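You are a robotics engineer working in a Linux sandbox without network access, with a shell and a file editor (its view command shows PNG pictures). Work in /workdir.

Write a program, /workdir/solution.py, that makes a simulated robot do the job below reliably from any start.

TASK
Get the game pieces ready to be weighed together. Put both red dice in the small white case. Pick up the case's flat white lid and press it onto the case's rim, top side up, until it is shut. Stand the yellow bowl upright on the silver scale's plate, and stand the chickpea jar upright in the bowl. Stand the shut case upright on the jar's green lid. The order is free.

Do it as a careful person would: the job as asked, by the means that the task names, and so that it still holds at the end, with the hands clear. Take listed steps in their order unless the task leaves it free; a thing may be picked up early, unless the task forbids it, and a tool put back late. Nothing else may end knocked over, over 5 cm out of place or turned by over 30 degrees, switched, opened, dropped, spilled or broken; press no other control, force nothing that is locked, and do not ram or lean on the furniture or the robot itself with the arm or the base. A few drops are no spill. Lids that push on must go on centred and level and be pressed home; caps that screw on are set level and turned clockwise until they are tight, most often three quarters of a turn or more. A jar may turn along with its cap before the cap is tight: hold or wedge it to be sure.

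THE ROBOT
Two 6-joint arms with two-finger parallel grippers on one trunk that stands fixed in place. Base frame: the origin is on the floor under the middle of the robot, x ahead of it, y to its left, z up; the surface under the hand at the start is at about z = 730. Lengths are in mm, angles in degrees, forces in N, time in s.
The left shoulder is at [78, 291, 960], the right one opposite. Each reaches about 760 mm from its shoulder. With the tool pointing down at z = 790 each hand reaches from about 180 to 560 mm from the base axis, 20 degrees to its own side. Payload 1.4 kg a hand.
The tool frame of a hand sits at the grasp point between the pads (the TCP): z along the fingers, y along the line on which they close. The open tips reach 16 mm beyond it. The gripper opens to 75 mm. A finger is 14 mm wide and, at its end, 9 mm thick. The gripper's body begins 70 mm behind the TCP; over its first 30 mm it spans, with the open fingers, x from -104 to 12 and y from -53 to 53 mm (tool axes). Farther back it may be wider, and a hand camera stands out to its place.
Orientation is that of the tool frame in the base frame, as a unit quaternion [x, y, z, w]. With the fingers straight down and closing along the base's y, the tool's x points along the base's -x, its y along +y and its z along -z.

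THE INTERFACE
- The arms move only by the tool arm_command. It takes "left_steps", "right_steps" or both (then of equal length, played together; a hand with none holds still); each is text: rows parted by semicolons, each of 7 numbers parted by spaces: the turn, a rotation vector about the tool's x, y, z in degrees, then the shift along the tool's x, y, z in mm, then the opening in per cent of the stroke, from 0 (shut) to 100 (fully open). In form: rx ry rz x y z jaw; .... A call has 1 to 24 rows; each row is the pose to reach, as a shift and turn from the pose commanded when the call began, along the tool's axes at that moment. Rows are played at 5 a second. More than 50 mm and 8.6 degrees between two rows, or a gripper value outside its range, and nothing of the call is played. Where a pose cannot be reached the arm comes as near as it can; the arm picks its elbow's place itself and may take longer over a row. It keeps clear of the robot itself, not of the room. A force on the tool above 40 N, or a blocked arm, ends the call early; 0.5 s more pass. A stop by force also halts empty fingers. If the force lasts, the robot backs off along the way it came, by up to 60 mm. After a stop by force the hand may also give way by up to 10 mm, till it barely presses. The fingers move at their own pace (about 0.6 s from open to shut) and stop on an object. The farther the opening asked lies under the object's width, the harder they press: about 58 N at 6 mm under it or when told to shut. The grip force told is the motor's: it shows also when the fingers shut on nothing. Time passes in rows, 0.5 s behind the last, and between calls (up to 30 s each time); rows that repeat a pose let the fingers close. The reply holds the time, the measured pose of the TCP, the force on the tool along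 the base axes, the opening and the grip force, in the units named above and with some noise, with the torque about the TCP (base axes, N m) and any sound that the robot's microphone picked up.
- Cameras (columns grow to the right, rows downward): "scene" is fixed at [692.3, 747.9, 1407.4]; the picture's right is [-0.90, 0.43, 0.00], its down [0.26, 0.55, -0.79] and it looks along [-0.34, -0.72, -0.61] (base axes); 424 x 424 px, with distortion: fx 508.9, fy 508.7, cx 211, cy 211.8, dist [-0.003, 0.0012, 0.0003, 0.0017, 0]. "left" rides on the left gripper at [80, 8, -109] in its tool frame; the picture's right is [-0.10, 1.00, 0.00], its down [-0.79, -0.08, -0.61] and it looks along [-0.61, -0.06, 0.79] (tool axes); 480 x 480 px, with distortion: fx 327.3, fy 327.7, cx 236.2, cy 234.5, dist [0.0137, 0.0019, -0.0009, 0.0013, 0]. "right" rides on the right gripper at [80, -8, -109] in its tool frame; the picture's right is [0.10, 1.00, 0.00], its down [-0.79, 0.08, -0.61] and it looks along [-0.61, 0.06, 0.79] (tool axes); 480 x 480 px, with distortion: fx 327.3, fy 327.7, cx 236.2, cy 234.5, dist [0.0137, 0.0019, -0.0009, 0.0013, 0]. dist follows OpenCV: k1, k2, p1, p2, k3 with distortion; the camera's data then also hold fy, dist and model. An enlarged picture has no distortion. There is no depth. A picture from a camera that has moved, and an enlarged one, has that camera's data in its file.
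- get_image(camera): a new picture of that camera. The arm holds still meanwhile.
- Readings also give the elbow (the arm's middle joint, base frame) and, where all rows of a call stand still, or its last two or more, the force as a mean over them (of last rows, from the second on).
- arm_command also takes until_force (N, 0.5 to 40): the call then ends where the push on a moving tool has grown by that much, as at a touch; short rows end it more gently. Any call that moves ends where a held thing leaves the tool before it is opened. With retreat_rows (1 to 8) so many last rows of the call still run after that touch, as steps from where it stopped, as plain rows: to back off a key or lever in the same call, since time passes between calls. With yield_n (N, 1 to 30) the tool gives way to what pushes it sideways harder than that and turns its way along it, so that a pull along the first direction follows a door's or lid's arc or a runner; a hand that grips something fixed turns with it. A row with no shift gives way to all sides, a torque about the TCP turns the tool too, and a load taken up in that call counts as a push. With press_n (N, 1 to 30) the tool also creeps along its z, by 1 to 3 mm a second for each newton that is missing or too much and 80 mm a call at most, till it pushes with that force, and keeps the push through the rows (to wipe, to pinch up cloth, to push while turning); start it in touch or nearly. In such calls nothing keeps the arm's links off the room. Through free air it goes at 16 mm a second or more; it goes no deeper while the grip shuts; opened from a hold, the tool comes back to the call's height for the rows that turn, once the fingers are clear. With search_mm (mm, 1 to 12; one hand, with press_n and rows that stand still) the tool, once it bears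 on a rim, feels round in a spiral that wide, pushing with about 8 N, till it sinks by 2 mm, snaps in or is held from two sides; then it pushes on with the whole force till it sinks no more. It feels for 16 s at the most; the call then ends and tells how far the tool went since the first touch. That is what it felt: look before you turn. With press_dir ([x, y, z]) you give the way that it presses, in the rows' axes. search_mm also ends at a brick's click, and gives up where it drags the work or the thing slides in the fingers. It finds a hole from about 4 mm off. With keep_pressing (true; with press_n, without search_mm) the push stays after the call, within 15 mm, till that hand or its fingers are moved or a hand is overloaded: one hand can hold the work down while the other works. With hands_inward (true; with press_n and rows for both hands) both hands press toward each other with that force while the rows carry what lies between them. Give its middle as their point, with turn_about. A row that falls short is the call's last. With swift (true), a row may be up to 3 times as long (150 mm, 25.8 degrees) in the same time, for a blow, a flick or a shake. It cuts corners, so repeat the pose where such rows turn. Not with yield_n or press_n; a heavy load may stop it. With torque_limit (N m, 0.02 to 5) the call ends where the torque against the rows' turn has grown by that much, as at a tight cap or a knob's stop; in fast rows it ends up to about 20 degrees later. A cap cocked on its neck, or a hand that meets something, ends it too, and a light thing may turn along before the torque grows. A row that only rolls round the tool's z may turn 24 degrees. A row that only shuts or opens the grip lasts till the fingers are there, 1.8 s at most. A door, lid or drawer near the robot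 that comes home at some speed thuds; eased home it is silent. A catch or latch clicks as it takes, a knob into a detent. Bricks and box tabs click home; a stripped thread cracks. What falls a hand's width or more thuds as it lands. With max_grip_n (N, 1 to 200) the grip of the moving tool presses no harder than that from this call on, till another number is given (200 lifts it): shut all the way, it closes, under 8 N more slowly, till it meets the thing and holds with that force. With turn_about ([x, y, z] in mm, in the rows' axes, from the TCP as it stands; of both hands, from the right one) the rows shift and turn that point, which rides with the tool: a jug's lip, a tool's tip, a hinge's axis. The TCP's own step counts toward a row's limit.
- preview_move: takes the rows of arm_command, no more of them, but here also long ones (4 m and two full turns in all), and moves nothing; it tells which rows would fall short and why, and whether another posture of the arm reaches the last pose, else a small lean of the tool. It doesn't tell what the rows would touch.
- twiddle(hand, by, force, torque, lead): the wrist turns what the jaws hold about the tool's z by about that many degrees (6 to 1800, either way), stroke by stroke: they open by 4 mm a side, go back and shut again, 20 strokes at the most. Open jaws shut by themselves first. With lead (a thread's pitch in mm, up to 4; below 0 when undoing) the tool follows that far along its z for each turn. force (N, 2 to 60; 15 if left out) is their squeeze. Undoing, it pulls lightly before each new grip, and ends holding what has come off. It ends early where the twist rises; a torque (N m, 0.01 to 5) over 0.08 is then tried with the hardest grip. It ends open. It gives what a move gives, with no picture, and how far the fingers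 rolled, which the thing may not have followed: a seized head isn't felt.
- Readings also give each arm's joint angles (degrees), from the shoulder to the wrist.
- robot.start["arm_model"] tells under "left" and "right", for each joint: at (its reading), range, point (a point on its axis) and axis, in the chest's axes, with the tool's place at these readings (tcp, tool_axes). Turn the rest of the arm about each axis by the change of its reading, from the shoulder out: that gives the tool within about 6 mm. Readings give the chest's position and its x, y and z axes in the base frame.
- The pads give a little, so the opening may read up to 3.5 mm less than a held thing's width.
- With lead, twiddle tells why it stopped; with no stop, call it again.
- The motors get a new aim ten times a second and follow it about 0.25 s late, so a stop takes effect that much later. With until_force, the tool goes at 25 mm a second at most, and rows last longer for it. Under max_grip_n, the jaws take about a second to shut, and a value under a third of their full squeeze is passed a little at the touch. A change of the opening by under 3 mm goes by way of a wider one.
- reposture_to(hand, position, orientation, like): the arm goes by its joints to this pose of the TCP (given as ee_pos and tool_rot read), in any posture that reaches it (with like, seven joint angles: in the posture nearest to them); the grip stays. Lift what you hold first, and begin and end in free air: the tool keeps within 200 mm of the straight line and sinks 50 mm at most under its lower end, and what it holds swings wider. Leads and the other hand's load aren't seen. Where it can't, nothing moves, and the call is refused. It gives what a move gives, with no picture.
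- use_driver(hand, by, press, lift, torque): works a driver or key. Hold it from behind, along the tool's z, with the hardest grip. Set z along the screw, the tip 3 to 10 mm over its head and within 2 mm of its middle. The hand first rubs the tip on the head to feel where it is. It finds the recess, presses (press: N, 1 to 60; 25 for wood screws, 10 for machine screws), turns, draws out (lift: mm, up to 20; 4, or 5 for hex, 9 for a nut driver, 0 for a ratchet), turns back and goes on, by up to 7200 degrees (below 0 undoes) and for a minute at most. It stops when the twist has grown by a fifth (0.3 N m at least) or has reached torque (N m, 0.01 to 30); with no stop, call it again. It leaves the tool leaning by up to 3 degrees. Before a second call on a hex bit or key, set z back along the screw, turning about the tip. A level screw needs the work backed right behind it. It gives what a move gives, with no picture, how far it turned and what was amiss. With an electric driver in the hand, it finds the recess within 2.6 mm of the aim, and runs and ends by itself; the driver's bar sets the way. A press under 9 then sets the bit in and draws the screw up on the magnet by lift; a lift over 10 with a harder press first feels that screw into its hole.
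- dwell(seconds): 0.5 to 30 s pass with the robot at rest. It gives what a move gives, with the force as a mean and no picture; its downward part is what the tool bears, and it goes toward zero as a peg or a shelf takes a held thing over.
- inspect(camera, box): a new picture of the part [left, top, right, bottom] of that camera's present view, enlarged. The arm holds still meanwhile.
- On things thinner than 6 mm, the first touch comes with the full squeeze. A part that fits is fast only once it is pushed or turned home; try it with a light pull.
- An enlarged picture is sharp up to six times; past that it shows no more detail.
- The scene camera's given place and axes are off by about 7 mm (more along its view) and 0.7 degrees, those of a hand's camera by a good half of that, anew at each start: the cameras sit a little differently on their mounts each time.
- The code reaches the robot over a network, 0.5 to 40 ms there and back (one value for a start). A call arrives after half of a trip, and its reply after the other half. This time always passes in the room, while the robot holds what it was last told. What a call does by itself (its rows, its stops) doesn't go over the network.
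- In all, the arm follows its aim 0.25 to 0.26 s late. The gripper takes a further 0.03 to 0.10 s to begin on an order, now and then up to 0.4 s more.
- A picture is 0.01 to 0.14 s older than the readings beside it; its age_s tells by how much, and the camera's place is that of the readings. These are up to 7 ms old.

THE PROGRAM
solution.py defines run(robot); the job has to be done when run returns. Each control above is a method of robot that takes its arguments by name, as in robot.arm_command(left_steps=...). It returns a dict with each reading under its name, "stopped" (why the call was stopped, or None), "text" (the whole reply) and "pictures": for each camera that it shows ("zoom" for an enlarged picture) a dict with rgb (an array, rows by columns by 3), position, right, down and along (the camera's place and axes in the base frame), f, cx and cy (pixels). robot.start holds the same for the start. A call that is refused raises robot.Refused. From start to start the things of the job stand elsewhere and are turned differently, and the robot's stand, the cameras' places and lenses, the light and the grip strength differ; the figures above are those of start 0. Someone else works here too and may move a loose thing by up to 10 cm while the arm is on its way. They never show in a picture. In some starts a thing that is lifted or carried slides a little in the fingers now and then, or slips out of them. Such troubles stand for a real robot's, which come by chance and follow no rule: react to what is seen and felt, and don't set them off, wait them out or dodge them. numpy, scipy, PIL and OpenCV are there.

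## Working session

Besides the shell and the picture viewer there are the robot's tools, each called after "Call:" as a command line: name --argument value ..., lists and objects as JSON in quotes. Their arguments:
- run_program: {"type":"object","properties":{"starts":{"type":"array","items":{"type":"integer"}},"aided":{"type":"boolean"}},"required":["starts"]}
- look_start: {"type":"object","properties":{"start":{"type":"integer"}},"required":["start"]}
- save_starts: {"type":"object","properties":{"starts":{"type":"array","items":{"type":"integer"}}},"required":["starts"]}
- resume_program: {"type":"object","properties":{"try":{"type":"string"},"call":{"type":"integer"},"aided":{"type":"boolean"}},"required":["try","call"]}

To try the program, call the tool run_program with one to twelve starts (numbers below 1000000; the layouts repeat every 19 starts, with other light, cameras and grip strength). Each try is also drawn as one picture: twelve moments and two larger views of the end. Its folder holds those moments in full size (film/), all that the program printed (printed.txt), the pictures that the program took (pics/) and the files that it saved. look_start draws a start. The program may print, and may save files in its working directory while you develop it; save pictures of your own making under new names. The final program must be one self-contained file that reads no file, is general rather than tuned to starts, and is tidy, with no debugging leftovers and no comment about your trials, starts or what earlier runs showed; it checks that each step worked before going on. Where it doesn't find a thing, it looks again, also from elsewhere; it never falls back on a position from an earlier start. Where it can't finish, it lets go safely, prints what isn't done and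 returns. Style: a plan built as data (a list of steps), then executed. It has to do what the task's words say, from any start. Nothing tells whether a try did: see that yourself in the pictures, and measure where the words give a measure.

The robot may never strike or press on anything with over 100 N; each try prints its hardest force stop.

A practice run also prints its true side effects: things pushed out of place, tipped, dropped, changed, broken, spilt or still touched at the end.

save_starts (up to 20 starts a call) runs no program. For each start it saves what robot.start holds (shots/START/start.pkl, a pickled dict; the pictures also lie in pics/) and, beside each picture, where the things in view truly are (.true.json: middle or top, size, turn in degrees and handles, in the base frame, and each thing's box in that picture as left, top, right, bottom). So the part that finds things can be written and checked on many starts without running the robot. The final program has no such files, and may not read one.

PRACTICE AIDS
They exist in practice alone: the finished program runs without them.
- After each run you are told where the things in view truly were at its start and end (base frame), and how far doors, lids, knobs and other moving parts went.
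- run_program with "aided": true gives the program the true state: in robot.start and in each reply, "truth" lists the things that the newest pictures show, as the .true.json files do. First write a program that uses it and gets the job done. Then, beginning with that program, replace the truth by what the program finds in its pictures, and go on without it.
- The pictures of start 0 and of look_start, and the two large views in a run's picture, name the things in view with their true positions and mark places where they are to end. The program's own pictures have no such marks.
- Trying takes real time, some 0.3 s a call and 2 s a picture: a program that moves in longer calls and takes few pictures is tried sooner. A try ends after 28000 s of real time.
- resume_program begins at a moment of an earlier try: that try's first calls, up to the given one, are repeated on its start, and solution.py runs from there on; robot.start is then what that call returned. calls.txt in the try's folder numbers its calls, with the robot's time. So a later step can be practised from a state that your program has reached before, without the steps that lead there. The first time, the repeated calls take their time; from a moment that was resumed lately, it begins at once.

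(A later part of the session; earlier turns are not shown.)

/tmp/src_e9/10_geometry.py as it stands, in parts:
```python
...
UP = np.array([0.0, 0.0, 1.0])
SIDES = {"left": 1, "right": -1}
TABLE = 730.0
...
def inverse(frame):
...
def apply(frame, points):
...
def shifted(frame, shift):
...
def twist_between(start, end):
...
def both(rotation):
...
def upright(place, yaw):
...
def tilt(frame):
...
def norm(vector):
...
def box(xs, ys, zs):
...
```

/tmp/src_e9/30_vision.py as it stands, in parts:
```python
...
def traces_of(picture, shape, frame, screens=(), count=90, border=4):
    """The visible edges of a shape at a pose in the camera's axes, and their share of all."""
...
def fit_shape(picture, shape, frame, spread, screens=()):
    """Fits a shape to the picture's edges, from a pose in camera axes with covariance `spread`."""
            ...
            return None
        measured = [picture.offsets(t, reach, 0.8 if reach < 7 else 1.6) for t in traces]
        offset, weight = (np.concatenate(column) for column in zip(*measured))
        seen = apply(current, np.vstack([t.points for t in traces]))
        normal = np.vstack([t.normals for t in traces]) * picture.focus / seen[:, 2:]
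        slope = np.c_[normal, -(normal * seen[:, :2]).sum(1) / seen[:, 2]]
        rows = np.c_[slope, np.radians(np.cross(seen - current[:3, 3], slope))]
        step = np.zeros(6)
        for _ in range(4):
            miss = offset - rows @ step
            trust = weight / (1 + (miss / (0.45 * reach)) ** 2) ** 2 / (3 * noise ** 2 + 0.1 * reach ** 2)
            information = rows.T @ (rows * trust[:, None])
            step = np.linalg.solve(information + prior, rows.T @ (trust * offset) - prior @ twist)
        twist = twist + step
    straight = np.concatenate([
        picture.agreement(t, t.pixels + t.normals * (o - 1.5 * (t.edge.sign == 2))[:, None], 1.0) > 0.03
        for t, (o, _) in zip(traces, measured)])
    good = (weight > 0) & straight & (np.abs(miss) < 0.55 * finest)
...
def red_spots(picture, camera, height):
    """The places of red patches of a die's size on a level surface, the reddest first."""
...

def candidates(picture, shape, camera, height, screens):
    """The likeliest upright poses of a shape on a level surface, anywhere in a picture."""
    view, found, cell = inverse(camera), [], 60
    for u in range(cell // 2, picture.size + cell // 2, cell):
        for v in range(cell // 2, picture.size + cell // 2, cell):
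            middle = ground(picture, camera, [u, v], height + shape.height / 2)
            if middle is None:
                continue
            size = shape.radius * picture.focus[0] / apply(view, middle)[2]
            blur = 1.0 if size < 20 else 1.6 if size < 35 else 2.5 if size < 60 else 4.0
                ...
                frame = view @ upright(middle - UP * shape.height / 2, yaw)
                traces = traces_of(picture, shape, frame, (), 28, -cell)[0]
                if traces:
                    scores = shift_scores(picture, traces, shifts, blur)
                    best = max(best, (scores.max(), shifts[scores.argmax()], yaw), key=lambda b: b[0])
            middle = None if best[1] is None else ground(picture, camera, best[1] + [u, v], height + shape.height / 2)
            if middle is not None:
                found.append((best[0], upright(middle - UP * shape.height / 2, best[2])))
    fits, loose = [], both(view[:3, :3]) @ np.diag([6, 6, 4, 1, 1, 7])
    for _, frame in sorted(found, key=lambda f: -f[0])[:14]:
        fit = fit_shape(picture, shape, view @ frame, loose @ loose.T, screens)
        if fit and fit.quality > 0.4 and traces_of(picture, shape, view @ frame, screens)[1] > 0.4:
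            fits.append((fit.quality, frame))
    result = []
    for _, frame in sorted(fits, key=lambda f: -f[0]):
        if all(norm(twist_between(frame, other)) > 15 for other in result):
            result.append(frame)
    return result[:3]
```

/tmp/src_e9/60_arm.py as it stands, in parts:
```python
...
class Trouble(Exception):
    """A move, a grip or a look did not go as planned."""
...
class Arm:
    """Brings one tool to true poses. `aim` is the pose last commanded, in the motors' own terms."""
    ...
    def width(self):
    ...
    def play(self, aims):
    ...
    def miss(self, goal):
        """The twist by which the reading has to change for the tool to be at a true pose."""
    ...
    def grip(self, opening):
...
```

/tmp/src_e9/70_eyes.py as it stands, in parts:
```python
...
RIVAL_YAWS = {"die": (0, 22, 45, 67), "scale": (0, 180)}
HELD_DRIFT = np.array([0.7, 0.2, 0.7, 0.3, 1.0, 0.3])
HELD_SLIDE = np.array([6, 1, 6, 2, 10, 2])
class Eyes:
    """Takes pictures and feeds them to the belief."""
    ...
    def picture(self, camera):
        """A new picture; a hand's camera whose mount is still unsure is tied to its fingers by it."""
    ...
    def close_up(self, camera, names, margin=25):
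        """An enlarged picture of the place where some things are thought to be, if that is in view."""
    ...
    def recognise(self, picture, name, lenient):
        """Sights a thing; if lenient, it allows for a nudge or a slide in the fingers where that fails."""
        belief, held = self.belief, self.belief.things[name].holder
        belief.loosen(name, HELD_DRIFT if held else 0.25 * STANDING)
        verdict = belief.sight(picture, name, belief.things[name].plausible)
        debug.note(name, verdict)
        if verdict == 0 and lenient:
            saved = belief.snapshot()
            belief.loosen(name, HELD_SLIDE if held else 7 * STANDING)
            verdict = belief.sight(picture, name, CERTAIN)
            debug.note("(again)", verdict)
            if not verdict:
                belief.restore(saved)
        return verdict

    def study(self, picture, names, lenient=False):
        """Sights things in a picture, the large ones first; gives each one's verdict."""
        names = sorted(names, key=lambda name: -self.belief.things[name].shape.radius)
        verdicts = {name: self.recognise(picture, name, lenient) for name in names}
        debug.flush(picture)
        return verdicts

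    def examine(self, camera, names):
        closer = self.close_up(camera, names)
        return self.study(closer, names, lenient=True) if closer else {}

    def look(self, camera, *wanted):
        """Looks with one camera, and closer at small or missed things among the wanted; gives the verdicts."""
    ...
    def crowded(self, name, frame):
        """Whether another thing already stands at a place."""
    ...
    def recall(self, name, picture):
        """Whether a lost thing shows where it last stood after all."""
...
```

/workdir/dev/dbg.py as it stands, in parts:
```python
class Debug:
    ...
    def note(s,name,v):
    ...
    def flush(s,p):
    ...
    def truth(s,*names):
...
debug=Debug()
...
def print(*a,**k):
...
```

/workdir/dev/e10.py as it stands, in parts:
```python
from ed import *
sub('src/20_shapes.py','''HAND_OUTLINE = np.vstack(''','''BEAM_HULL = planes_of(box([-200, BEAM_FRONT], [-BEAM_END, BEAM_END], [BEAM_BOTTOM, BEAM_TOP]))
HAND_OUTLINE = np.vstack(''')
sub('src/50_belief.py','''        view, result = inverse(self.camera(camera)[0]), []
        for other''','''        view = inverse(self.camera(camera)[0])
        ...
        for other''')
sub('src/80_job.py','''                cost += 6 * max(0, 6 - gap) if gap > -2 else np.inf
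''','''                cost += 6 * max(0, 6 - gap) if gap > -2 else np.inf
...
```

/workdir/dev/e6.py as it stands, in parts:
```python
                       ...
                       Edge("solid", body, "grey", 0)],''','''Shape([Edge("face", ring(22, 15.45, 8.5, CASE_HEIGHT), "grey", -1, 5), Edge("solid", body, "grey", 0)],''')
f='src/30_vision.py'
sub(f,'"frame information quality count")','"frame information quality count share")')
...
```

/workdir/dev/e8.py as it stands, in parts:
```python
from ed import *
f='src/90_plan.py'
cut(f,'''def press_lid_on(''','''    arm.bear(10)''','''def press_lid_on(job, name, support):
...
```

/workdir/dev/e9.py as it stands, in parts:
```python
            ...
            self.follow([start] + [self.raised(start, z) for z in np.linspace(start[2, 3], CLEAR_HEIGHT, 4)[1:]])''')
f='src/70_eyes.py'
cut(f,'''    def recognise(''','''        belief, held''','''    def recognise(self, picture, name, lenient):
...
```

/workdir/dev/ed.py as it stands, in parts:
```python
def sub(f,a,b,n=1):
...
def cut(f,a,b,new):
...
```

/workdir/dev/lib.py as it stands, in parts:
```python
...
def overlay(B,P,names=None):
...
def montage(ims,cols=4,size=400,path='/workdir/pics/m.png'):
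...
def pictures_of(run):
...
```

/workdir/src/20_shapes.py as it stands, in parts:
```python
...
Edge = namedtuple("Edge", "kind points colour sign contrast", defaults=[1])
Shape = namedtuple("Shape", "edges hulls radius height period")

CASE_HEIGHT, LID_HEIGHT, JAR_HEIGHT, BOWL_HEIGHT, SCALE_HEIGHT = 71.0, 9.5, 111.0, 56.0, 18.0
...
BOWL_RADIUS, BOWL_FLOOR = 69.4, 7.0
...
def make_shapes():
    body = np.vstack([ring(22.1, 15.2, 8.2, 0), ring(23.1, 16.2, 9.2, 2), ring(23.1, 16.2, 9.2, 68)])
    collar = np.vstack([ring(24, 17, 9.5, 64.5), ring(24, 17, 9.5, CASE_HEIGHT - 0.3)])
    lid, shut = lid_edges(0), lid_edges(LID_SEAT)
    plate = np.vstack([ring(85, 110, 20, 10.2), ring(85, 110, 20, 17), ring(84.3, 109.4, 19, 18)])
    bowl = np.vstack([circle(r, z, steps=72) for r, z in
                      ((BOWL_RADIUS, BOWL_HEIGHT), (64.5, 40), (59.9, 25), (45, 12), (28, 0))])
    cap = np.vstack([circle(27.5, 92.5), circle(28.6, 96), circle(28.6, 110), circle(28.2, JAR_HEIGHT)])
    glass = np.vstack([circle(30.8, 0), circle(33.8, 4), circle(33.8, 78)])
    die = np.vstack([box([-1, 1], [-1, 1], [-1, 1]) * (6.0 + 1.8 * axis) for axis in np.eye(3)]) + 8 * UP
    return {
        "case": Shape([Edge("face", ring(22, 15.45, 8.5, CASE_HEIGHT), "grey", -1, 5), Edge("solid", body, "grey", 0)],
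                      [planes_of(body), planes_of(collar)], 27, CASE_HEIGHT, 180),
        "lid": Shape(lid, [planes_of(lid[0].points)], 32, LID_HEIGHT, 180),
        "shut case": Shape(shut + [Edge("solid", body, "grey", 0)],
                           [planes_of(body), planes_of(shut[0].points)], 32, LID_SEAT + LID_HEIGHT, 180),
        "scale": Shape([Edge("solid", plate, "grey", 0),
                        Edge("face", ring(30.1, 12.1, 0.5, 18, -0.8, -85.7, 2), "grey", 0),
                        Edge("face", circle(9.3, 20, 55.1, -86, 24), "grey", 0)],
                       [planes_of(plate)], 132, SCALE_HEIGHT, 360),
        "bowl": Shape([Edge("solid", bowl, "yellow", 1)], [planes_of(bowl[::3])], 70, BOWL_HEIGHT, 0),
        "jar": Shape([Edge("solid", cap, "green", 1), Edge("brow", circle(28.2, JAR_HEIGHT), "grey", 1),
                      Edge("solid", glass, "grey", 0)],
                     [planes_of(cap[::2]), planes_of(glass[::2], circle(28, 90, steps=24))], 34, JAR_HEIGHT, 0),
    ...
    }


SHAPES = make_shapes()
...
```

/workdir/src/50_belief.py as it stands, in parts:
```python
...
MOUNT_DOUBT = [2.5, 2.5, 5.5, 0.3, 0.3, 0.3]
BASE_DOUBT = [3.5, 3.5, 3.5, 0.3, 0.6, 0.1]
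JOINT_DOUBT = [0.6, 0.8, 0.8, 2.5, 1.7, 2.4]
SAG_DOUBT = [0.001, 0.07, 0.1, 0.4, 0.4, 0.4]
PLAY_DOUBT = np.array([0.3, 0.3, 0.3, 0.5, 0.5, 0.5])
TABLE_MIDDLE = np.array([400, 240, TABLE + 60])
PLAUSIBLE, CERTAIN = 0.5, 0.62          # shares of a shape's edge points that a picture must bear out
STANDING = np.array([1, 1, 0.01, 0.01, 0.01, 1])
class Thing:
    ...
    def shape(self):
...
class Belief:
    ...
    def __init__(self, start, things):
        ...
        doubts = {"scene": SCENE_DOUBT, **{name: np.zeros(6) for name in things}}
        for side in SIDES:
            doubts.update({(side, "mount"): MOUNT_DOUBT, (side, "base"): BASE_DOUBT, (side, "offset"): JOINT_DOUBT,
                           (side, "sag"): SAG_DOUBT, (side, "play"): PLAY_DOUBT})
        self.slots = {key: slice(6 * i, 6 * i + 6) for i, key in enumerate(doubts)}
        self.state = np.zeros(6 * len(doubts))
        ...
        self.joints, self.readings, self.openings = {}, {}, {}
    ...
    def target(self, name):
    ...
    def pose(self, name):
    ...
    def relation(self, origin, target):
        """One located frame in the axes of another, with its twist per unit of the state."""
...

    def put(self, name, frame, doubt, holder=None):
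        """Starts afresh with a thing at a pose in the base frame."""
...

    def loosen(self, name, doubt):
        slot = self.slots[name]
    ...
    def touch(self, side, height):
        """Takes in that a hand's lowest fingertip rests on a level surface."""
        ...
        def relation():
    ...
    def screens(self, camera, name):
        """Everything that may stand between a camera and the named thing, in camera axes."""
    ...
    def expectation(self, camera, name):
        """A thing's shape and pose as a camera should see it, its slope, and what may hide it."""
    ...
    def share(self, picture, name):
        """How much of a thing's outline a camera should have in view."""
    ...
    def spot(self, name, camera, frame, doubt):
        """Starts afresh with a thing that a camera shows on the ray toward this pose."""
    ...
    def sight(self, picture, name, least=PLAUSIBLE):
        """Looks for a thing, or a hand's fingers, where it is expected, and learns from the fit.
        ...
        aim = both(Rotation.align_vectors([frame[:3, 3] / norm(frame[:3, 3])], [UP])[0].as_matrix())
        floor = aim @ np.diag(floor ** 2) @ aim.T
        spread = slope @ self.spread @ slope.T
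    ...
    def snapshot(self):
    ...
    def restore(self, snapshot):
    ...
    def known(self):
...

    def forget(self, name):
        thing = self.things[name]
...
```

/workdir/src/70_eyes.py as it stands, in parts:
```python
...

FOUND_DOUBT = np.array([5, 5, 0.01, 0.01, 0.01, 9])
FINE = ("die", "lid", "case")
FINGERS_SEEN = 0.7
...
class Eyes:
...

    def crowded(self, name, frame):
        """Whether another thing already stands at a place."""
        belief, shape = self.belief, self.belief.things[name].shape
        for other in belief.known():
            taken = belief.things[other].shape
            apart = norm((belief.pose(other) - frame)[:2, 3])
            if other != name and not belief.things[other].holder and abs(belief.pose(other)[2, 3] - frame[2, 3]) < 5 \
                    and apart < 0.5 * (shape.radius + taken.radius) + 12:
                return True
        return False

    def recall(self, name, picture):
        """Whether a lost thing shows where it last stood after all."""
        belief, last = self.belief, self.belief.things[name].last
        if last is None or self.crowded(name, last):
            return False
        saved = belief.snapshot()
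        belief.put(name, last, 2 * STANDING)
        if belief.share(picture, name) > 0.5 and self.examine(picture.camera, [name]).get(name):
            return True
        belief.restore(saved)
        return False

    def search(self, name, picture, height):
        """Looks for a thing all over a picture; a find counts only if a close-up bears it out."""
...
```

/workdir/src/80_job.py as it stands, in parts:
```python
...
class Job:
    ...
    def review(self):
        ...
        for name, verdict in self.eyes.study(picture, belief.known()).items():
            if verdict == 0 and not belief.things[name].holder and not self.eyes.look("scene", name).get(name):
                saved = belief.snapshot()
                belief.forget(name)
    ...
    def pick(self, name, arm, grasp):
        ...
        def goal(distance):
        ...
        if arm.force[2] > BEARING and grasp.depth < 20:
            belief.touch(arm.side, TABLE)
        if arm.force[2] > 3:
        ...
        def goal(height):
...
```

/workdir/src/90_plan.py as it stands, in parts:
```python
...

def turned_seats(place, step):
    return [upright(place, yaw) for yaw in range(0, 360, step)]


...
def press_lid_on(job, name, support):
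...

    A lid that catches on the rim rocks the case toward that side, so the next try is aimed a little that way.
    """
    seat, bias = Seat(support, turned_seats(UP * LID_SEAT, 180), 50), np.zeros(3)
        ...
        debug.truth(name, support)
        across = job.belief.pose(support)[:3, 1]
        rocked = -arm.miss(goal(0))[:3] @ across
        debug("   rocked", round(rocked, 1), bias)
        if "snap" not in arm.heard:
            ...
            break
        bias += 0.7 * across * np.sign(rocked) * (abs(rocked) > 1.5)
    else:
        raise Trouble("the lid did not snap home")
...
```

```bash
cd /workdir/dev; cp -r ../src /tmp/src_e10; cat > e11.py <<'EOF'
from ed import *
B='src/50_belief.py';E='src/70_eyes.py';J='src/80_job.py';P='src/90_plan.py';V='src/30_vision.py'
sub(B,'''TABLE_MIDDLE =''','''ARM_DOUBTS = {"base": BASE_DOUBT, "offset": JOINT_DOUBT, "sag": SAG_DOUBT, "play": PLAY_DOUBT}
TABLE_MIDDLE =''')
sub(B,'''        for side in SIDES:
            doubts.update({(side, "mount"): MOUNT_DOUBT, (side, "base"): BASE_DOUBT, (side, "offset"): JOINT_DOUBT,
                           (side, "sag"): SAG_DOUBT, (side, "play"): PLAY_DOUBT})
''','''        for side in SIDES:
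            doubts.update({(side, part): doubt for part, doubt in {"mount": MOUNT_DOUBT, **ARM_DOUBTS}.items()})
''')
cut(B,'    def put(self','    def loosen','''    def reset(self, key, doubt):
        slot = self.slots[key]
        self.state[slot] = self.spread[slot] = self.spread[:, slot] = 0
        self.spread[slot, slot] = np.diag(np.square(doubt))

    def put(self, name, frame, doubt, holder=None):
        """Starts afresh with a thing at a pose in the base frame."""
        thing = self.things[name]
        thing.holder, thing.frame = holder, inverse(self.pose(holder)) @ frame if holder else frame
        self.reset(name, doubt)

    def unlearn(self, side):
        """Starts afresh with an arm's reading errors."""
        for part, doubt in ARM_DOUBTS.items():
            self.reset((side, part), doubt)

    def vagueness(self, camera, name):
        """By how many mm a thing may be off across a camera's view."""
        slope = self.relation(self.camera(camera), self.target(name))[1][:2]
        return np.sqrt(np.linalg.eigvalsh(slope @ self.spread @ slope.T)[-1])

''')
sub(B,'''    def forget(self, name):''','''    def standing(self):
        return [name for name in self.known() if not self.things[name].holder]

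    def forget(self, name):''')
sub(B,'''PLAUSIBLE, CERTAIN = 0.5, 0.62          # shares''','''PLAUSIBLE, CERTAIN, STRIKING = 0.5, 0.62, 0.72          # shares''')
sub(E,'''        verdict = belief.sight(picture, name, belief.things[name].plausible)
''','''        vague = picture.camera in SIDES and belief.vagueness(picture.camera, name) > 8
        least = STRIKING if name == "scale" else CERTAIN
        verdict = belief.sight(picture, name, least if vague else belief.things[name].plausible)
''')
cut(E,'    def study(','    def examine','''    def interpret(self, picture, names, lenient):
        """Sights things one after another; gives the verdicts with their merit and the belief that follows."""
        verdicts = {name: self.recognise(picture, name, lenient) for name in names}
        debug.flush(picture)
        merit = sum(verdict - 0.4 for verdict in verdicts.values() if verdict is not None)
        return Reading(merit, verdicts, self.belief.snapshot())

    def study(self, picture, names, lenient=False):
        """Sights things in a picture, the most striking first; gives each one's verdict.

        One wrong fit misleads a hand's camera on all the rest. So where it misses something, each thing in view
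        is tried as the first, also with the arm's errors unlearnt, and the reading that explains most is kept.
        """
        belief, camera = self.belief, picture.camera
        names, saved = sorted(names, key=lambda name: BY_LOOKS.index(belief.things[name].kind)), belief.snapshot()
        best = self.interpret(picture, names, lenient)
        in_view = [name for name in names if best.verdicts[name] is not None and not belief.things[name].holder]
        missed = [name for name in in_view if not best.verdicts[name]]
        if camera in SIDES and len(in_view) > 1 and sum(SUSPICION[belief.things[name].kind] for name in missed) >= 1:
            for afresh, first in itertools.product((False, True), in_view):
                belief.restore(saved)
                if afresh:
                    belief.unlearn(camera)
                elif first == in_view[0] or belief.vagueness(camera, first) < 4:
                    continue
                other = self.interpret(picture, dict.fromkeys([first, *names]), lenient)
                if other.merit > best.merit + 0.5 * afresh and sum(bool(other.verdicts[name]) for name in in_view) > 1:
                    best = other
                    debug("   ^ better", afresh)
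                    if 0 not in best.verdicts.values():
                        break
            belief.restore(best.snapshot)
        return best.verdicts

''')
sub(E,'''HELD_DRIFT =''','''BY_LOOKS = ["bowl", "jar", "shut case", "case", "lid", "die", "scale"]
SUSPICION = {**dict.fromkeys(BY_LOOKS, 1), "die": 0.5, "scale": 0.5}          # what a miss says against the camera
Reading = namedtuple("Reading", "merit verdicts snapshot")
HELD_DRIFT =''')
sub(J,'''self.eyes.look("scene", name).get(name)
        return verdict if''','''self.eyes.look("scene", name, *others).get(name)
        return verdict if''')
sub(P,'''    A lid that catches on the rim rocks the case toward that side, so the next try is aimed a little that way.
''','''    A lid that catches on the rim rocks the case toward that side, so the next try is aimed a little that way;
    without such a sign the tries go round the middle.
''')
sub(P,'''    for _ in range(4):
        job.eyes.look(arm.side, support, name)''','''    for shift in LID_SHIFTS:
        job.eyes.look(arm.side, support, name)''')
sub(P,'''        across = job.belief.pose(support)[:3, 1]
        rocked = -arm.miss(goal(0))[:3] @ across
''','''        axes = job.belief.pose(support)[:3, :2]
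        rocked = -arm.miss(goal(0))[:3] @ axes[:, 1]
''')
sub(P,'''        bias += 0.7 * across * np.sign(rocked) * (abs(rocked) > 1.5)
''','''        bias[:] = bias + 0.7 * axes[:, 1] * np.sign(rocked) if abs(rocked) > 2.2 else axes @ shift
''')
sub(P,'''

def turned_seats''','''LID_SHIFTS = [(1.2, 0), (-1.2, 0), (0, 1), (0, -1), (0, 0)]


def turned_seats''')
EOF
python3 e11.py; cat > t_first.py <<'EOF'
from lib import *
import time
# t_first.py globs: study the first look of each hand again
debug.quiet=False;debug.lines=sys.stdout
for d in sorted(sum((glob.glob('/workdir/runs/'+g) for g in sys.argv[1:]),[])):
    run=d.split('/')[-1];st,P=pictures_of(run);print(run)
    import types
    E=Eyes.__new__(Eyes);Bend=restore(st,P[-1])[0]
    for side in SIDES:
        j=next(j for j,(n,k,r) in enumerate(P) if k['camera']==side and len([1 for t in r['belief']['things'].values() if t[1] is not None])>=6)
        B,p=restore(st,P[j]);E.belief=B;t0=time.time();E.study(p,B.known())
        print('      ',j,'off',B.part((side,'offset'))[3:].round(1),'end',Bend.part((side,'offset'))[3:].round(1),round(time.time()-t0,1),'s')
EOF
timeout 550 python3 t_first.py '021_*' | cut -c1-170
```

```text
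021_start76
   #0 l jar+0.71/0.8/3 case-0.58/1.0/-1 lid+0.76/1.0/1 die 1-0.45/1.0/-1 scale+0.78/0.4/10
   #0 l case+0.67/1.0/3 bowl+1.00/0.3/5 jar+0.71/1.0/1 lid+0.77/1.0/0 die 1-0.45/1.0/-1 scale+0.77/0.4/10
   ^ better False
   #0 l lid+0.78/1.0/1 jar+0.72/0.9/4 case+0.57/1.0/2 die 1-0.36/1.0/-1 scale+0.78/0.4/9
   #0 l die 1-0.41/1.0/-1 jar+0.71/0.8/3 case-0.58/1.0/-1 lid+0.76/1.0/1 scale+0.78/0.4/10
   #0 l jar+0.71/0.8/3 case-0.58/1.0/-1 lid+0.76/1.0/1 die 1-0.45/1.0/-1
   #0 l jar+0.71/0.8/3 case-0.58/1.0/-1 lid+0.76/1.0/1 die 1-0.45/1.0/-1 scale+0.78/0.4/10
   #0 l case+0.67/1.0/3 bowl+1.00/0.3/5 jar+0.71/1.0/1 lid+0.77/1.0/0 die 1-0.45/1.0/-1 scale+0.77/0.4/10
   #0 l lid+0.78/1.0/1 jar+0.72/0.9/4 case+0.57/1.0/2 die 1-0.36/1.0/-1 scale+0.78/0.4/9
   #0 l die 1-0.41/1.0/-1 jar+0.71/0.8/3 case-0.58/1.0/-1 lid+0.76/1.0/1 scale+0.78/0.4/10
   #0 l jar+0.71/0.8/3 case-0.58/1.0/-1 lid+0.76/1.0/1 die 1-0.45/1.0/-1
       7 off [-1.4 -0.2  2.3] end [-0.6 -0.9  2.8] 4.1 s
   #0 r bowl+0.78/0.6/1 case+0.79/0.9/5 lid+0.86/1.0/3 die 2+0.81/1.0/7 scale+0.79/0.6/11
       8 off [ 1.6 -0.1 -2. ] end [ 2.   0.2 -2.6] 0.5 s
021_start77
   #0 l jar+0.94/0.7/2 case+0.94/0.4/0 lid+0.81/0.7/1 die 1-1.00/0.6/-1 die 2+0.94/0.9/1 scale+0.67/0.4/1
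       7 off [0.2 1.8 0.6] end [1.2 1.4 1.7] 0.5 s
   #0 r bowl+0.70/0.3/5 case+0.75/0.8/10 lid+0.72/1.0/1 die 1-0.54/0.7/-1 die 2-0.50/1.0/-1 scale+0.63/0.8/8
   #0 r case+0.82/0.6/6 bowl+0.76/0.5/8 lid+0.71/1.0/1 die 1-0.54/0.8/-1 die 2-0.44/1.0/-1 scale+0.66/0.8/10
   ^ better False
   #0 r lid+0.68/0.8/5 bowl+0.79/0.5/6 case+0.75/0.8/5 die 1-0.54/0.7/-1 die 2-0.44/1.0/-1 scale+0.61/0.8/9
   #0 r die 1-0.73/1.0/-1 bowl+0.70/0.3/5 case+0.75/0.8/10 lid+0.72/1.0/1 die 2-0.50/1.0/-1 scale+0.63/0.8/8
   #0 r die 2-0.56/1.0/-1 bowl+0.70/0.3/5 case+0.75/0.8/10 lid+0.72/1.0/1 die 1-0.54/0.7/-1 scale+0.63/0.8/8
   #0 r scale-0.63/0.8/-1 bowl+0.70/0.3/5 case+0.75/0.8/10 lid+0.72/1.0/1 die 1-0.54/0.7/-1 die 2-0.50/1.0/-1
   #0 r bowl+0.70/0.3/5 case+0.75/0.8/10 lid+0.72/1.0/1 die 1-0.54/0.7/-1 die 2-0.50/1.0/-1 scale+0.63/0.8/8
   #0 r case+0.82/0.6/6 bowl+0.76/0.5/8 lid+0.71/1.0/1 die 1-0.54/0.8/-1 die 2-0.44/1.0/-1 scale+0.66/0.8/10
   #0 r lid+0.68/0.8/5 bowl+0.79/0.5/6 case+0.75/0.8/5 die 1-0.54/0.7/-1 die 2-0.44/1.0/-1 scale+0.61/0.8/9
   #0 r die 1-0.73/1.0/-1 bowl+0.70/0.3/5 case+0.75/0.8/10 lid+0.72/1.0/1 die 2-0.50/1.0/-1 scale+0.63/0.8/8
   #0 r die 2-0.56/1.0/-1 bowl+0.70/0.3/5 case+0.75/0.8/10 lid+0.72/1.0/1 die 1-0.54/0.7/-1 scale+0.63/0.8/8
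   #0 r scale-0.63/0.8/-1 bowl+0.70/0.3/5 case+0.75/0.8/10 lid+0.72/1.0/1 die 1-0.54/0.7/-1 die 2-0.50/1.0/-1
       8 off [-1.   2.4 -2.9] end [ 0.1  1.7 -3. ] 6.4 s
021_start78
   #0 l jar+0.83/0.7/5 case+0.80/1.0/4 die 1+0.70/1.0/3 die 2+0.57/1.0/2 scale+0.62/0.4/7
       9 off [-0. -1.  0.] end [ 0.7 -0.3  0.5] 0.6 s
   #0 r bowl+0.71/0.8/5 case+0.77/1.0/4 lid+0.88/1.0/8 die 2+0.77/1.0/2 scale+0.78/0.9/12
       12 off [-3.9 -0.7  1.6] end [-6.3 -0.1  1.4] 0.5 s
021_start79
   #0 l case+0.87/1.0/3 lid+0.71/1.0/0 die 2+0.72/1.0/2 scale+0.75/0.6/8
       7 off [ 1.2  1.4 -0.2] end [2.6 1.2 0.6] 0.6 s
   #0 r bowl+0.87/0.4/2
       8 off [-2.6 -0.5  1.2] end [-2.7 -0.7  2.1] 0.2 s
021_start80
   #0 l bowl+0.90/0.7/6 case+0.79/0.5/7 lid+0.80/1.0/1 die 1+0.73/1.0/3 die 2+0.71/1.0/2
       11 off [ 2.6  1.2 -2. ] end [ 2.5  1.  -2.2] 0.4 s
   #0 r bowl+0.79/0.7/4 case+0.90/1.0/3 die 1+0.58/1.0/2 die 2+0.78/1.0/3
       12 off [-0.3  1.7 -3.8] end [ 0.1  0.8 -4. ] 0.4 s
021_start81
   #0 l lid+0.80/1.0/3 die 1+0.90/1.0/2 die 2+0.70/1.0/2 scale+0.79/0.8/3
       8 off [ 0.7 -2.6 -0.2] end [ 0.5 -3.3 -0.9] 0.5 s
   #0 r 
       9 off [ 0.  0. -0.] end [ 0.2 -0.2 -3. ] 0.1 s
021_start82
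   #0 l jar+0.79/0.9/4 case+0.81/1.0/3 lid+0.77/0.8/1 die 1+0.83/1.0/2 die 2+0.74/1.0/2 scale+0.57/0.3/8
       7 off [ 2.4 -0.3 -2.1] end [ 3.8 -0.8 -3. ] 0.9 s
   #0 r bowl+0.70/0.7/1 jar+0.72/0.3/4 case+0.72/1.0/4 lid+0.85/0.8/2 die 2-0.41/1.0/-1 scale+0.74/1.0/10
       8 off [-2.2  0.2 -0.8] end [-2.9  0.4  0.2] 1.0 s
021_start83
   #0 l bowl+0.98/0.3/2 jar+0.76/0.5/3 case+0.82/1.0/2 lid+0.90/1.0/0 die 1+0.76/1.0/2 die 2+0.80/1.0/3 scale+0.69/0.8/7
       7 off [-2.5  0.  -0.8] end [-2.1 -0.6 -1.2] 1.0 s
   #0 r bowl+1.00/0.9/1 case+0.70/1.0/1 lid+0.82/1.0/2 die 1+0.83/0.7/1 scale+0.80/0.7/10
       8 off [ 0.3 -1.4 -0.4] end [-0.7 -1.2 -0.6] 0.6 s
021_start84
   #0 l 
       7 off [ 0.  0. -0.] end [ 0.  0. -0.] 0.1 s
   #0 r bowl+1.00/0.4/1 case+0.89/1.0/3 lid+0.71/0.9/2 die 1+0.52/1.0/2 die 2+0.78/0.6/1 scale+0.66/0.9/2
       8 off [ 0.7  0.2 -0.1] end [1.6 1.  0.4] 0.5 s
021_start85
   #0 l 
       7 off [-0. -0.  0.] end [-0. -0.  0.] 0.1 s
   #0 r case+0.96/1.0/3 lid-0.49/1.0/-1 die 2-0.45/1.0/-1
   #0 r lid-0.48/1.0/-1 case+0.96/1.0/3 die 2-0.45/1.0/-1
   #0 r die 2-0.50/1.0/-1 case+0.96/1.0/3 lid-0.49/1.0/-1
   #0 r case+0.96/1.0/3 lid-0.49/1.0/-1 die 2-0.45/1.0/-1
   #0 r lid-0.48/1.0/-1 case+0.96/1.0/3 die 2-0.45/1.0/-1
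   #0 r die 2-0.50/1.0/-1 case+0.96/1.0/3 lid-0.49/1.0/-1
       8 off [-0.8 -0.5 -0.8] end [ 0.3 -0.1 -1.1] 1.9 s
021_start86
   #0 l jar+0.89/0.4/1 case+0.91/1.0/3 lid+0.86/1.0/1 die 1+0.85/1.0/2 die 2+0.62/1.0/2 scale+0.76/0.9/3
       8 off [ 1.1  1.3 -0.8] end [ 2.1  0.8 -1.1] 0.6 s
   #0 r bowl+0.88/1.0/3 case+0.90/1.0/6 lid+0.95/1.0/1 die 1+0.50/1.0/1 die 2+0.71/1.0/3 scale+0.81/0.4/9
       9 off [ 3.5  0.4 -2.7] end [ 4.5 -0.1 -3. ] 0.5 s
021_start87
   #0 l jar+0.90/0.7/4 case+0.94/1.0/1 lid+0.82/1.0/0 die 1+0.78/1.0/2 die 2+0.90/1.0/3
       7 off [2.3 2.3 1.4] end [2.9 2.1 1.3] 0.5 s
   #0 r bowl+0.80/0.8/6 jar+0.80/0.6/3 case+0.68/1.0/2 lid+0.82/0.9/1 die 1+0.86/1.0/2 scale+0.89/1.0/13
       8 off [-3.   0.5 -4.5] end [-3.4  0.7 -5.1] 0.6 s
```

```bash
cd /workdir/dev; cat > t_sc2.py <<'EOF'
from lib import *
for d in sorted(sum((glob.glob('/workdir/runs/'+g) for g in sys.argv[1:]),[])):
    run=d.split('/')[-1];st,P=pictures_of(run);E=Eyes.__new__(Eyes);n=0
    for j in range(7,min(60,len(P))):
        if P[j][0]!='get_image':continue
        B,p=restore(st,P[j]);E.belief=B
        if 'scale' not in B.known() or B.share(p,'scale')<0.7:continue
        E.interpret(p,[x for x in B.known() if x!='scale'],False)
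        sh,fr,sl,sc=B.expectation(p.camera,'scale');v=B.sight(p,'scale')
        if v:
            f=debug.last[0].frame;m=twist_between(fr,f);ray=fr[:3,3]/norm(fr[:3,3])
            print(run[-7:],j,p.camera[0],f"q{v:.2f} st{debug.last[2]:.0f} dist{norm(fr[:3,3]):.0f} along {m[:3]@ray:.1f} local",(both(fr[:3,:3].T)@m).round(1));n+=1
            if n>=4:break
EOF
timeout 550 python3 t_sc2.py '021_*' | cut -c1-170
```

```text
start76 9 s q0.92 st4 dist1000 along 7.6 local [ 4.  -0.4 -6.5 -0.3  0.7 -0.2]
start76 23 s q0.88 st4 dist1001 along 7.0 local [ 3.4  0.1 -6.1 -0.2  0.8  0.2]
start76 24 s q0.88 st4 dist1001 along 7.0 local [ 3.4  0.1 -6.1 -0.2  0.8  0.2]
start76 37 s q0.87 st5 dist1001 along 8.0 local [ 4.3  0.1 -6.8  0.3  0.6  0.7]
start77 8 r q0.63 st8 dist600 along 11.9 local [ 0.6 11.6 -5.7  0.8 -0.5  0.4]
start77 9 s q0.84 st15 dist1009 along -0.8 local [ 0.8 -0.2  2.3  0.1  1.8  0.3]
start77 10 r q0.62 st3 dist311 along 0.1 local [ 2.3  0.5 -0.4 -0.4 -0.5 -1. ]
start77 23 s q0.85 st12 dist1010 along -0.9 local [ 0.6 -0.7  2.1 -0.   1.6  0.4]
start78 7 s q0.85 st1 dist1050 along 2.7 local [ 2.   1.4 -1.4  0.   0.4  0. ]
start78 13 s q0.88 st2 dist1051 along 2.6 local [ 1.2  1.6 -1.8  0.   0.4  0.5]
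start78 27 s q0.85 st2 dist1051 along 3.0 local [ 2.4  1.5 -1.4 -0.   0.5  0.3]
start78 28 s q0.83 st2 dist1051 along 2.8 local [ 2.3  1.4 -1.3  0.   0.5  0.3]
start79 7 l q0.74 st8 dist599 along 13.9 local [-10.2   8.8  -7.   -1.5   2.    2.1]
start79 9 s q0.76 st2 dist1037 along 5.2 local [ 3.   2.  -3.9  0.5  0.3 -0. ]
start79 13 s q0.86 st1 dist1038 along 1.4 local [ 1.3  0.5 -0.8  0.5  0.4  0.2]
start79 30 s q0.91 st3 dist1040 along 8.0 local [ 4.5  2.8 -6.1  0.2 -0.   0.3]
start80 15 r q0.76 st4 dist577 along 7.2 local [-4.1  4.4 -4.1  0.5  0.1 -0.7]
start80 16 s q0.87 st15 dist1058 along 12.1 local [11.6  3.3 -5.6 -0.2  0.4  0. ]
start80 26 r q0.69 st3 dist305 along 0.2 local [ 0.  -0.9 -0.8  0.9  0.7 -0. ]
start80 28 r q0.70 st2 dist329 along -1.1 local [-0.1 -0.2  1.4  1.2  0.9  0.1]
start81 8 l q0.80 st3 dist586 along -0.5 local [-2.3  1.8  2.4  0.2  0.6  0.1]
start81 10 s q0.76 st6 dist944 along 11.2 local [ 8.8  0.2 -7.1  0.3  0.1 -0.1]
start81 16 s q0.77 st5 dist945 along 9.1 local [ 7.3  0.9 -5.6  0.2  0.2  0.5]
start81 33 s q0.83 st8 dist945 along 9.0 local [ 7.9  0.3 -5.1  0.5  0.6  0.1]
start82 8 r q0.74 st10 dist519 along 10.8 local [-5.5  3.3 -8.9 -0.6 -0.5  0.2]
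start82 9 s q0.77 st4 dist1039 along 7.6 local [ 4.7  3.2 -5.4  0.7  0.4  0.2]
start82 23 s q0.84 st1 dist1040 along 3.3 local [ 2.5  0.9 -2.3  0.1  0.2  0.2]
start82 24 s q0.84 st1 dist1040 along 3.4 local [ 2.5  1.  -2.3  0.1  0.2  0.2]
start83 8 r q0.80 st10 dist508 along 6.1 local [-5.6  2.  -2.9  0.6 -0.6 -0. ]
start83 9 s q0.91 st5 dist948 along 7.1 local [ 2.6 -2.9 -6.1 -0.2  1.  -0. ]
start83 22 s q0.93 st3 dist948 along 5.7 local [ 2.3 -2.  -5.  -0.1  0.8 -0.1]
start83 23 s q0.94 st3 dist948 along 5.7 local [ 2.3 -2.  -4.9 -0.1  0.8 -0.1]
start84 8 r q0.68 st2 dist463 along -0.7 local [-0.5 -1.1  0.8 -0.6 -0.3 -0.2]
start84 9 s q0.81 st4 dist1134 along 9.8 local [ 6.   5.  -6.3 -0.1 -0.1  0.1]
start84 16 r q0.70 st2 dist412 along 4.3 local [-3.   0.5 -3.9 -0.5  1.   0.4]
start84 18 r q0.76 st1 dist363 along 4.6 local [-4.5  2.1 -2.1  1.1  1.5  0.9]
start85 9 s q0.97 st7 dist1056 along 5.3 local [ 4.6  2.6 -2.2 -0.3  0.9 -0.3]
start85 21 r q0.77 st1 dist432 along 0.2 local [-0.3  0.3  0.3  0.4  0.1 -0.2]
start85 23 s q0.97 st6 dist1056 along 3.7 local [ 3.5  2.2 -1.2 -0.4  0.9  0.2]
start85 24 s q0.97 st6 dist1056 along 3.6 local [ 3.4  2.2 -1.1 -0.4  0.9  0.2]
start86 8 l q0.76 st3 dist554 along -0.6 local [ 0.   0.9  1.8 -0.3 -0.2 -0.2]
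start86 10 s q0.98 st9 dist1071 along 12.4 local [  0.1  -0.1 -12.4   3.2   3.7   0.7]
start86 23 s q0.98 st7 dist1074 along 9.7 local [ 0.6 -0.4 -9.7  3.1  3.8  0.6]
start86 24 s q0.98 st7 dist1073 along 9.8 local [ 0.6 -0.4 -9.7  3.1  3.8  0.6]
start87 9 s q0.90 st11 dist1219 along 9.1 local [ 7.9 -0.8 -4.8  0.5  1.1  0.5]
start87 15 s q0.89 st8 dist1221 along 13.7 local [11.1  0.1 -8.2  0.2  0.7  0.1]
start87 25 r q0.75 st4 dist405 along -1.0 local [ 3.3 -0.6 -2.6 -0.4 -1.1 -0.3]
start87 28 r q0.78 st2 dist392 along 0.3 local [-0.1 -0.6 -0.9  0.6 -0.3  0.2]
```

```bash
cd /workdir/dev; cat > e12.py <<'EOF'
from ed import *
B='src/50_belief.py';E='src/70_eyes.py';J='src/80_job.py';P='src/90_plan.py';V='src/30_vision.py';S='src/20_shapes.py'
sub(S,'''Shape = namedtuple("Shape", "edges hulls radius height period")''','''# period: the turn after which it looks the same; roughness: how many times less than usual a fit is trusted.
Shape = namedtuple("Shape", "edges hulls radius height period roughness", defaults=[1])''')
sub(S,'''132, SCALE_HEIGHT, 360)''','''132, SCALE_HEIGHT, 360, 2.5)''')
sub(B,'''np.diag(floor ** 2)''','''np.diag((shape.roughness * floor) ** 2)''')
sub(V,'''def candidates(picture, shape, camera, height, screens):
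    """The likeliest upright poses of a shape on a level surface, anywhere in a picture."""''','''def candidates(picture, shape, camera, height, screens, doubts):
    """The likeliest places of a shape near a level surface, anywhere in a picture.

    Each is an upright pose, with the first of some doubts about it under which the shape fits.
    """''')
cut(V,'''    fits, loose = [], both''',None,'''    result = []
    for doubt in doubts:
        fits, loose = [], both(view[:3, :3]) @ np.diag(np.maximum(doubt, [6, 6, 4, 1, 1, 0]))
        for _, frame in sorted(found, key=lambda f: -f[0])[:14]:
            fit = fit_shape(picture, shape, view @ frame, loose @ loose.T, screens)
            if fit and fit.quality > 0.4 and traces_of(picture, shape, view @ frame, screens)[1] > 0.4:
                fits.append((fit.quality, frame))
        distinct = []
        for _, frame in sorted(fits, key=lambda f: -f[0]):
            if all(norm(twist_between(frame, other)) > 15 for other in distinct):
                distinct.append(frame)
        result += [(frame, doubt) for frame in distinct[:3]]
    return result
''')
sub(V,'''    Each is an upright pose, with the first of some doubts about it under which the shape fits.''','''    Each is an upright pose, paired with that one of some doubts about it under which the shape fits.''')
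sub(E,'''FOUND_DOUBT = np.array([5, 5, 0.01, 0.01, 0.01, 9])
''','''UPRIGHT_DOUBT, LEANING_DOUBT = (5, 5, 0.01, 0.01, 0.01, 9), (12, 12, 8, 10, 10, 9)
MAY_LEAN = ("bowl", "jar")
TOPS = {"bowl": (BOWL_FLOOR, [30, 30]), "scale": (SCALE_HEIGHT, [85, 110])}          # height and half sides
''')
cut(E,'''    def crowded(''','''    def recall(''','''    def crowded(self, name, frame):
        """Whether another thing already stands at a place."""
        belief = self.belief
        for other in set(belief.standing()) - {name}:
            offset = (belief.pose(other) - frame)[:3, 3]
            radii = belief.things[name].shape.radius + belief.things[other].shape.radius
            if abs(offset[2]) < 5 and norm(offset[:2]) < radii / 2 + 12:
                return True
        return False

    def landed(self, name, eye, frame):
        """A pose on the table, moved toward the eye onto the scale or into the bowl if it is seen against them."""
        belief = self.belief
        ray = eye - apply(frame, UP * belief.things[name].shape.height / 2)
        for support, (top, half) in TOPS.items():
            if support != name and support in belief.standing():
                rise = belief.pose(support)[2, 3] + top - frame[2, 3]
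                raised = shifted(frame, ray * rise / ray[2])
                if rise > 3 and (np.abs((inverse(belief.pose(support)) @ raised)[:2, 3]) < half).all():
                    return raised
        return frame

''')
cut(E,'''    def search(''',None,'''    def guesses(self, name, picture, height):
        """Poses at which a picture may show a thing, each with its doubt."""
        belief, kind = self.belief, self.belief.things[name].kind
        eye = belief.camera(picture.camera)[0]
        if kind == "die":
            found = [(frame, UPRIGHT_DOUBT) for frame in red_spots(picture, eye, height)]
        else:
            found = candidates(picture, SHAPES[kind], eye, height, belief.screens(picture.camera, name),
                               [UPRIGHT_DOUBT] + [LEANING_DOUBT] * (kind in MAY_LEAN))
        found = [(self.landed(name, eye[:3, 3], frame), doubt) for frame, doubt in found]
        return [(frame, doubt) for frame, doubt in found if doubt == LEANING_DOUBT or not self.crowded(name, frame)]

    def search(self, name, picture, height):
        """Looks for a thing all over a picture; a find counts only if a close-up bears it out."""
        belief, camera, saved = self.belief, picture.camera, self.belief.snapshot()
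        for guess, doubt in self.guesses(name, picture, height):
            belief.spot(name, camera, guess, doubt)
            closer, trials = self.close_up(camera, [name], 20), []
            for yaw in RIVAL_YAWS.get(belief.things[name].kind, (0,)) if closer else ():
                belief.restore(saved)
                belief.spot(name, camera, guess @ upright([0, 0, 0], yaw), doubt)
                if doubt == LEANING_DOUBT:
                    belief.sight(picture, name)
                    belief.loosen(name, [2, 2, 2, 2, 2, 0])
                quality = belief.sight(closer, name) or 0
                trials.append((quality * belief.share(closer, name) ** 0.5, quality, belief.snapshot()))
                debug.note(f"search {name}", quality)
            _, quality, state = max(trials, key=lambda trial: trial[0], default=(0, 0, saved))
            debug.flush(picture)
            if quality >= CERTAIN:
                belief.restore(state)
                return True
            belief.restore(saved)
        return False
''')
sub(J,'belief.touch(arm.side, TABLE)','belief.touch(arm.side, self.heights[name])')
EOF
python3 e12.py; cat > t_find.py <<'EOF'
from lib import *
import time
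# t_find.py run name idx...: search offline; close-ups are cut from the picture
debug.quiet=False;debug.lines=sys.stdout
class Fake:
    def inspect(s,camera,box):
        p=s.p;k=p.size/(box[2]-box[0]);M=np.array([[k,0,-k*box[0]+(k-1)/2],[0,k,-k*box[1]+(k-1)/2]])
        g=p.given;c=M@[*p.centre,1]
        return {'pictures':{'zoom':dict(rgb=cv2.warpAffine(p.rgb,M,(p.size,p.size),flags=cv2.INTER_CUBIC),f=p.focus[0]*k,cx=c[0],cy=c[1],right=g[:3,0],down=g[:3,1],along=g[:3,2],position=g[:3,3])}}
if __name__=='__main__':
  run,name=sys.argv[1:3];st,P=pictures_of(run);ims=[]
  for j in map(int,sys.argv[3:]):
    E=Eyes.__new__(Eyes);B,p=restore(st,P[j]);E.belief=B;E.robot=Fake();E.robot.p=p;E.views={p.camera:p};B.forget(name);t0=time.time()
    E.study(p,B.known());ok=E.search(name,p,TABLE);print(j,ok,round(time.time()-t0,1),ok and (apply(B.pose(name),UP*B.things[name].shape.height/2),round(tilt(B.pose(name)),1)))
    ims.append(overlay(B,p))
  montage(ims,3,480)
EOF
python3 t_find.py 021_start77 bowl 75 83 92 97 107 133 | cut -c1-170
```

```text
   #0 s scale+0.89/0.3/3
   #0 s search bowl-0.45/0.6/-1
   #0 s search bowl-0.48/0.5/-1
   #0 s search bowl+0.60/0.6/0
75 False 2.3 False
   #0 s jar+0.76/0.7/20 case+0.69/1.0/1 scale+0.81/1.0/3
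   #0 s search bowl-0.17/1.0/-1
   #0 s search bowl+0.67/0.9/0
83 True 2.1 (array([ 671.77, -153.28,  754.03]), np.float64(24.2))
   #0 r scale+0.72/0.7/5
   #0 r search bowl-0.35/0.8/-1
   #0 r search bowl-0.28/0.9/-1
   #0 r search bowl+0.74/0.8/1
92 True 2.2 (array([ 665.88, -132.66,  766.88]), np.float64(25.4))
   #0 r scale+0.72/1.0/3
   #0 r search bowl-0.26/1.0/-1
   #0 r search bowl+0.72/1.0/1
97 True 2.1 (array([ 666.36, -134.17,  768.56]), np.float64(25.0))
   #0 s jar+0.89/0.7/5 case+0.69/1.0/1 scale+0.82/1.0/2
   #0 s search bowl-0.14/1.0/-1
   #0 s search bowl+0.66/0.9/0
107 True 2.1 (array([ 670.29, -153.35,  754.61]), np.float64(24.0))
   #0 l jar+0.94/1.0/5 case+0.78/1.0/4 scale+0.76/0.9/3
   #0 l search bowl-0.17/0.9/-1
   #0 l search bowl+0.76/1.0/2
133 True 2.3 (array([ 670.1, -133.2,  767.6]), np.float64(23.7))
```

View /workdir/pics/m.png

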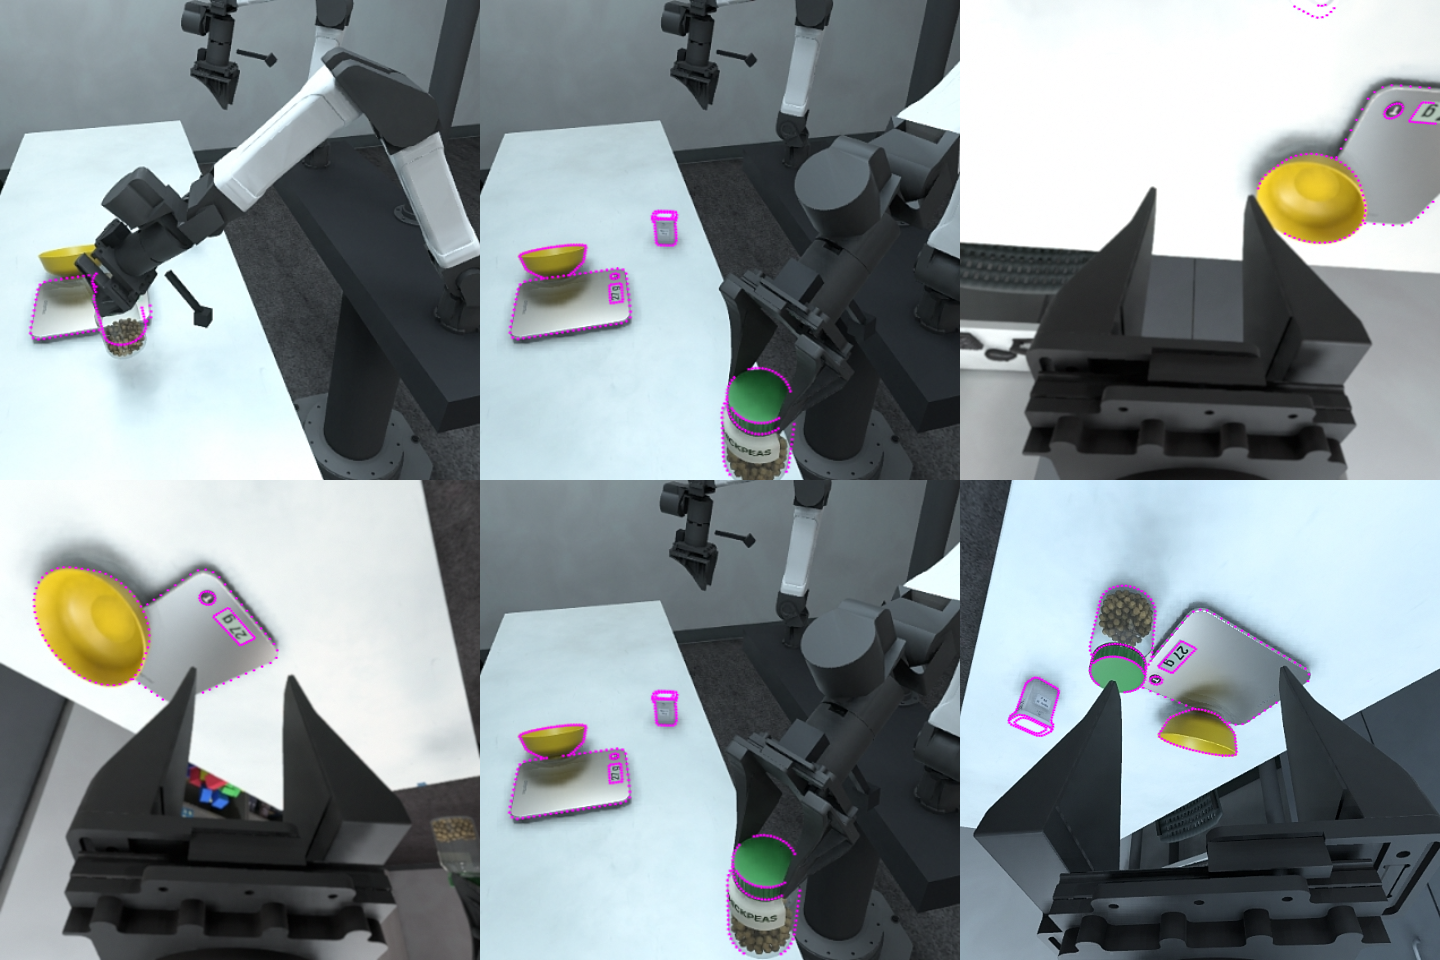

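```bash
cd /workdir/dev; cat > x_drop.py <<'EOF'
# practice only: let go of one thing somewhere on its way, as a slip would
_travel=Arm.travel;_follow=Arm.follow
class Drop: name=None;done=False;count=0
def follow(self,corners):
    if Drop.name is None:
        rng=np.random.default_rng(int(abs(self.robot.start['left_ee_pos'][0]*7919+self.robot.start['right_ee_pos'][1]*104729)))
        Drop.name=rng.choice(DROP_NAMES);Drop.part=rng.uniform(0.1,1);Drop.nth=rng.choice([1,1,2])
    if self.load==Drop.name and not Drop.done:
        Drop.count+=1
        if Drop.count==Drop.nth:
            Drop.done=True;play=self.play
            def cut(aims):
                del self.play
                play(aims[:max(1,int(len(aims)*Drop.part))]);self.grip(min(self.width()+25,75));self.grip(0)
                print('DROP',Drop.name,self.belief.pose(Drop.name)[:3,3]);debug.truth(Drop.name);self.aim=self.belief.readings[self.side]
                raise Trouble('a held thing left the tool')
            self.play=cut
    _follow(self,corners)
Arm.follow=follow
DROP_NAMES=['jar']*5+['bowl']*3+['case']*2+['die 1','lid']
EOF
cd ..; python3 dev/build.py dev/x_drop.py; grep -n "left the tool\|leaves\|slipped\|slip" runs/019_start54/printed.txt runs/014_start1/printed.txt
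```

```text
runs/019_start54/printed.txt:6:  trouble: stopped in row 7 (left hand): the held thing left the tool; the commanded pose is now the measured one
runs/014_start1/printed.txt:7:  trouble: stopped in row 7 (left hand): the held thing left the tool; the commanded pose is now the measured one
```

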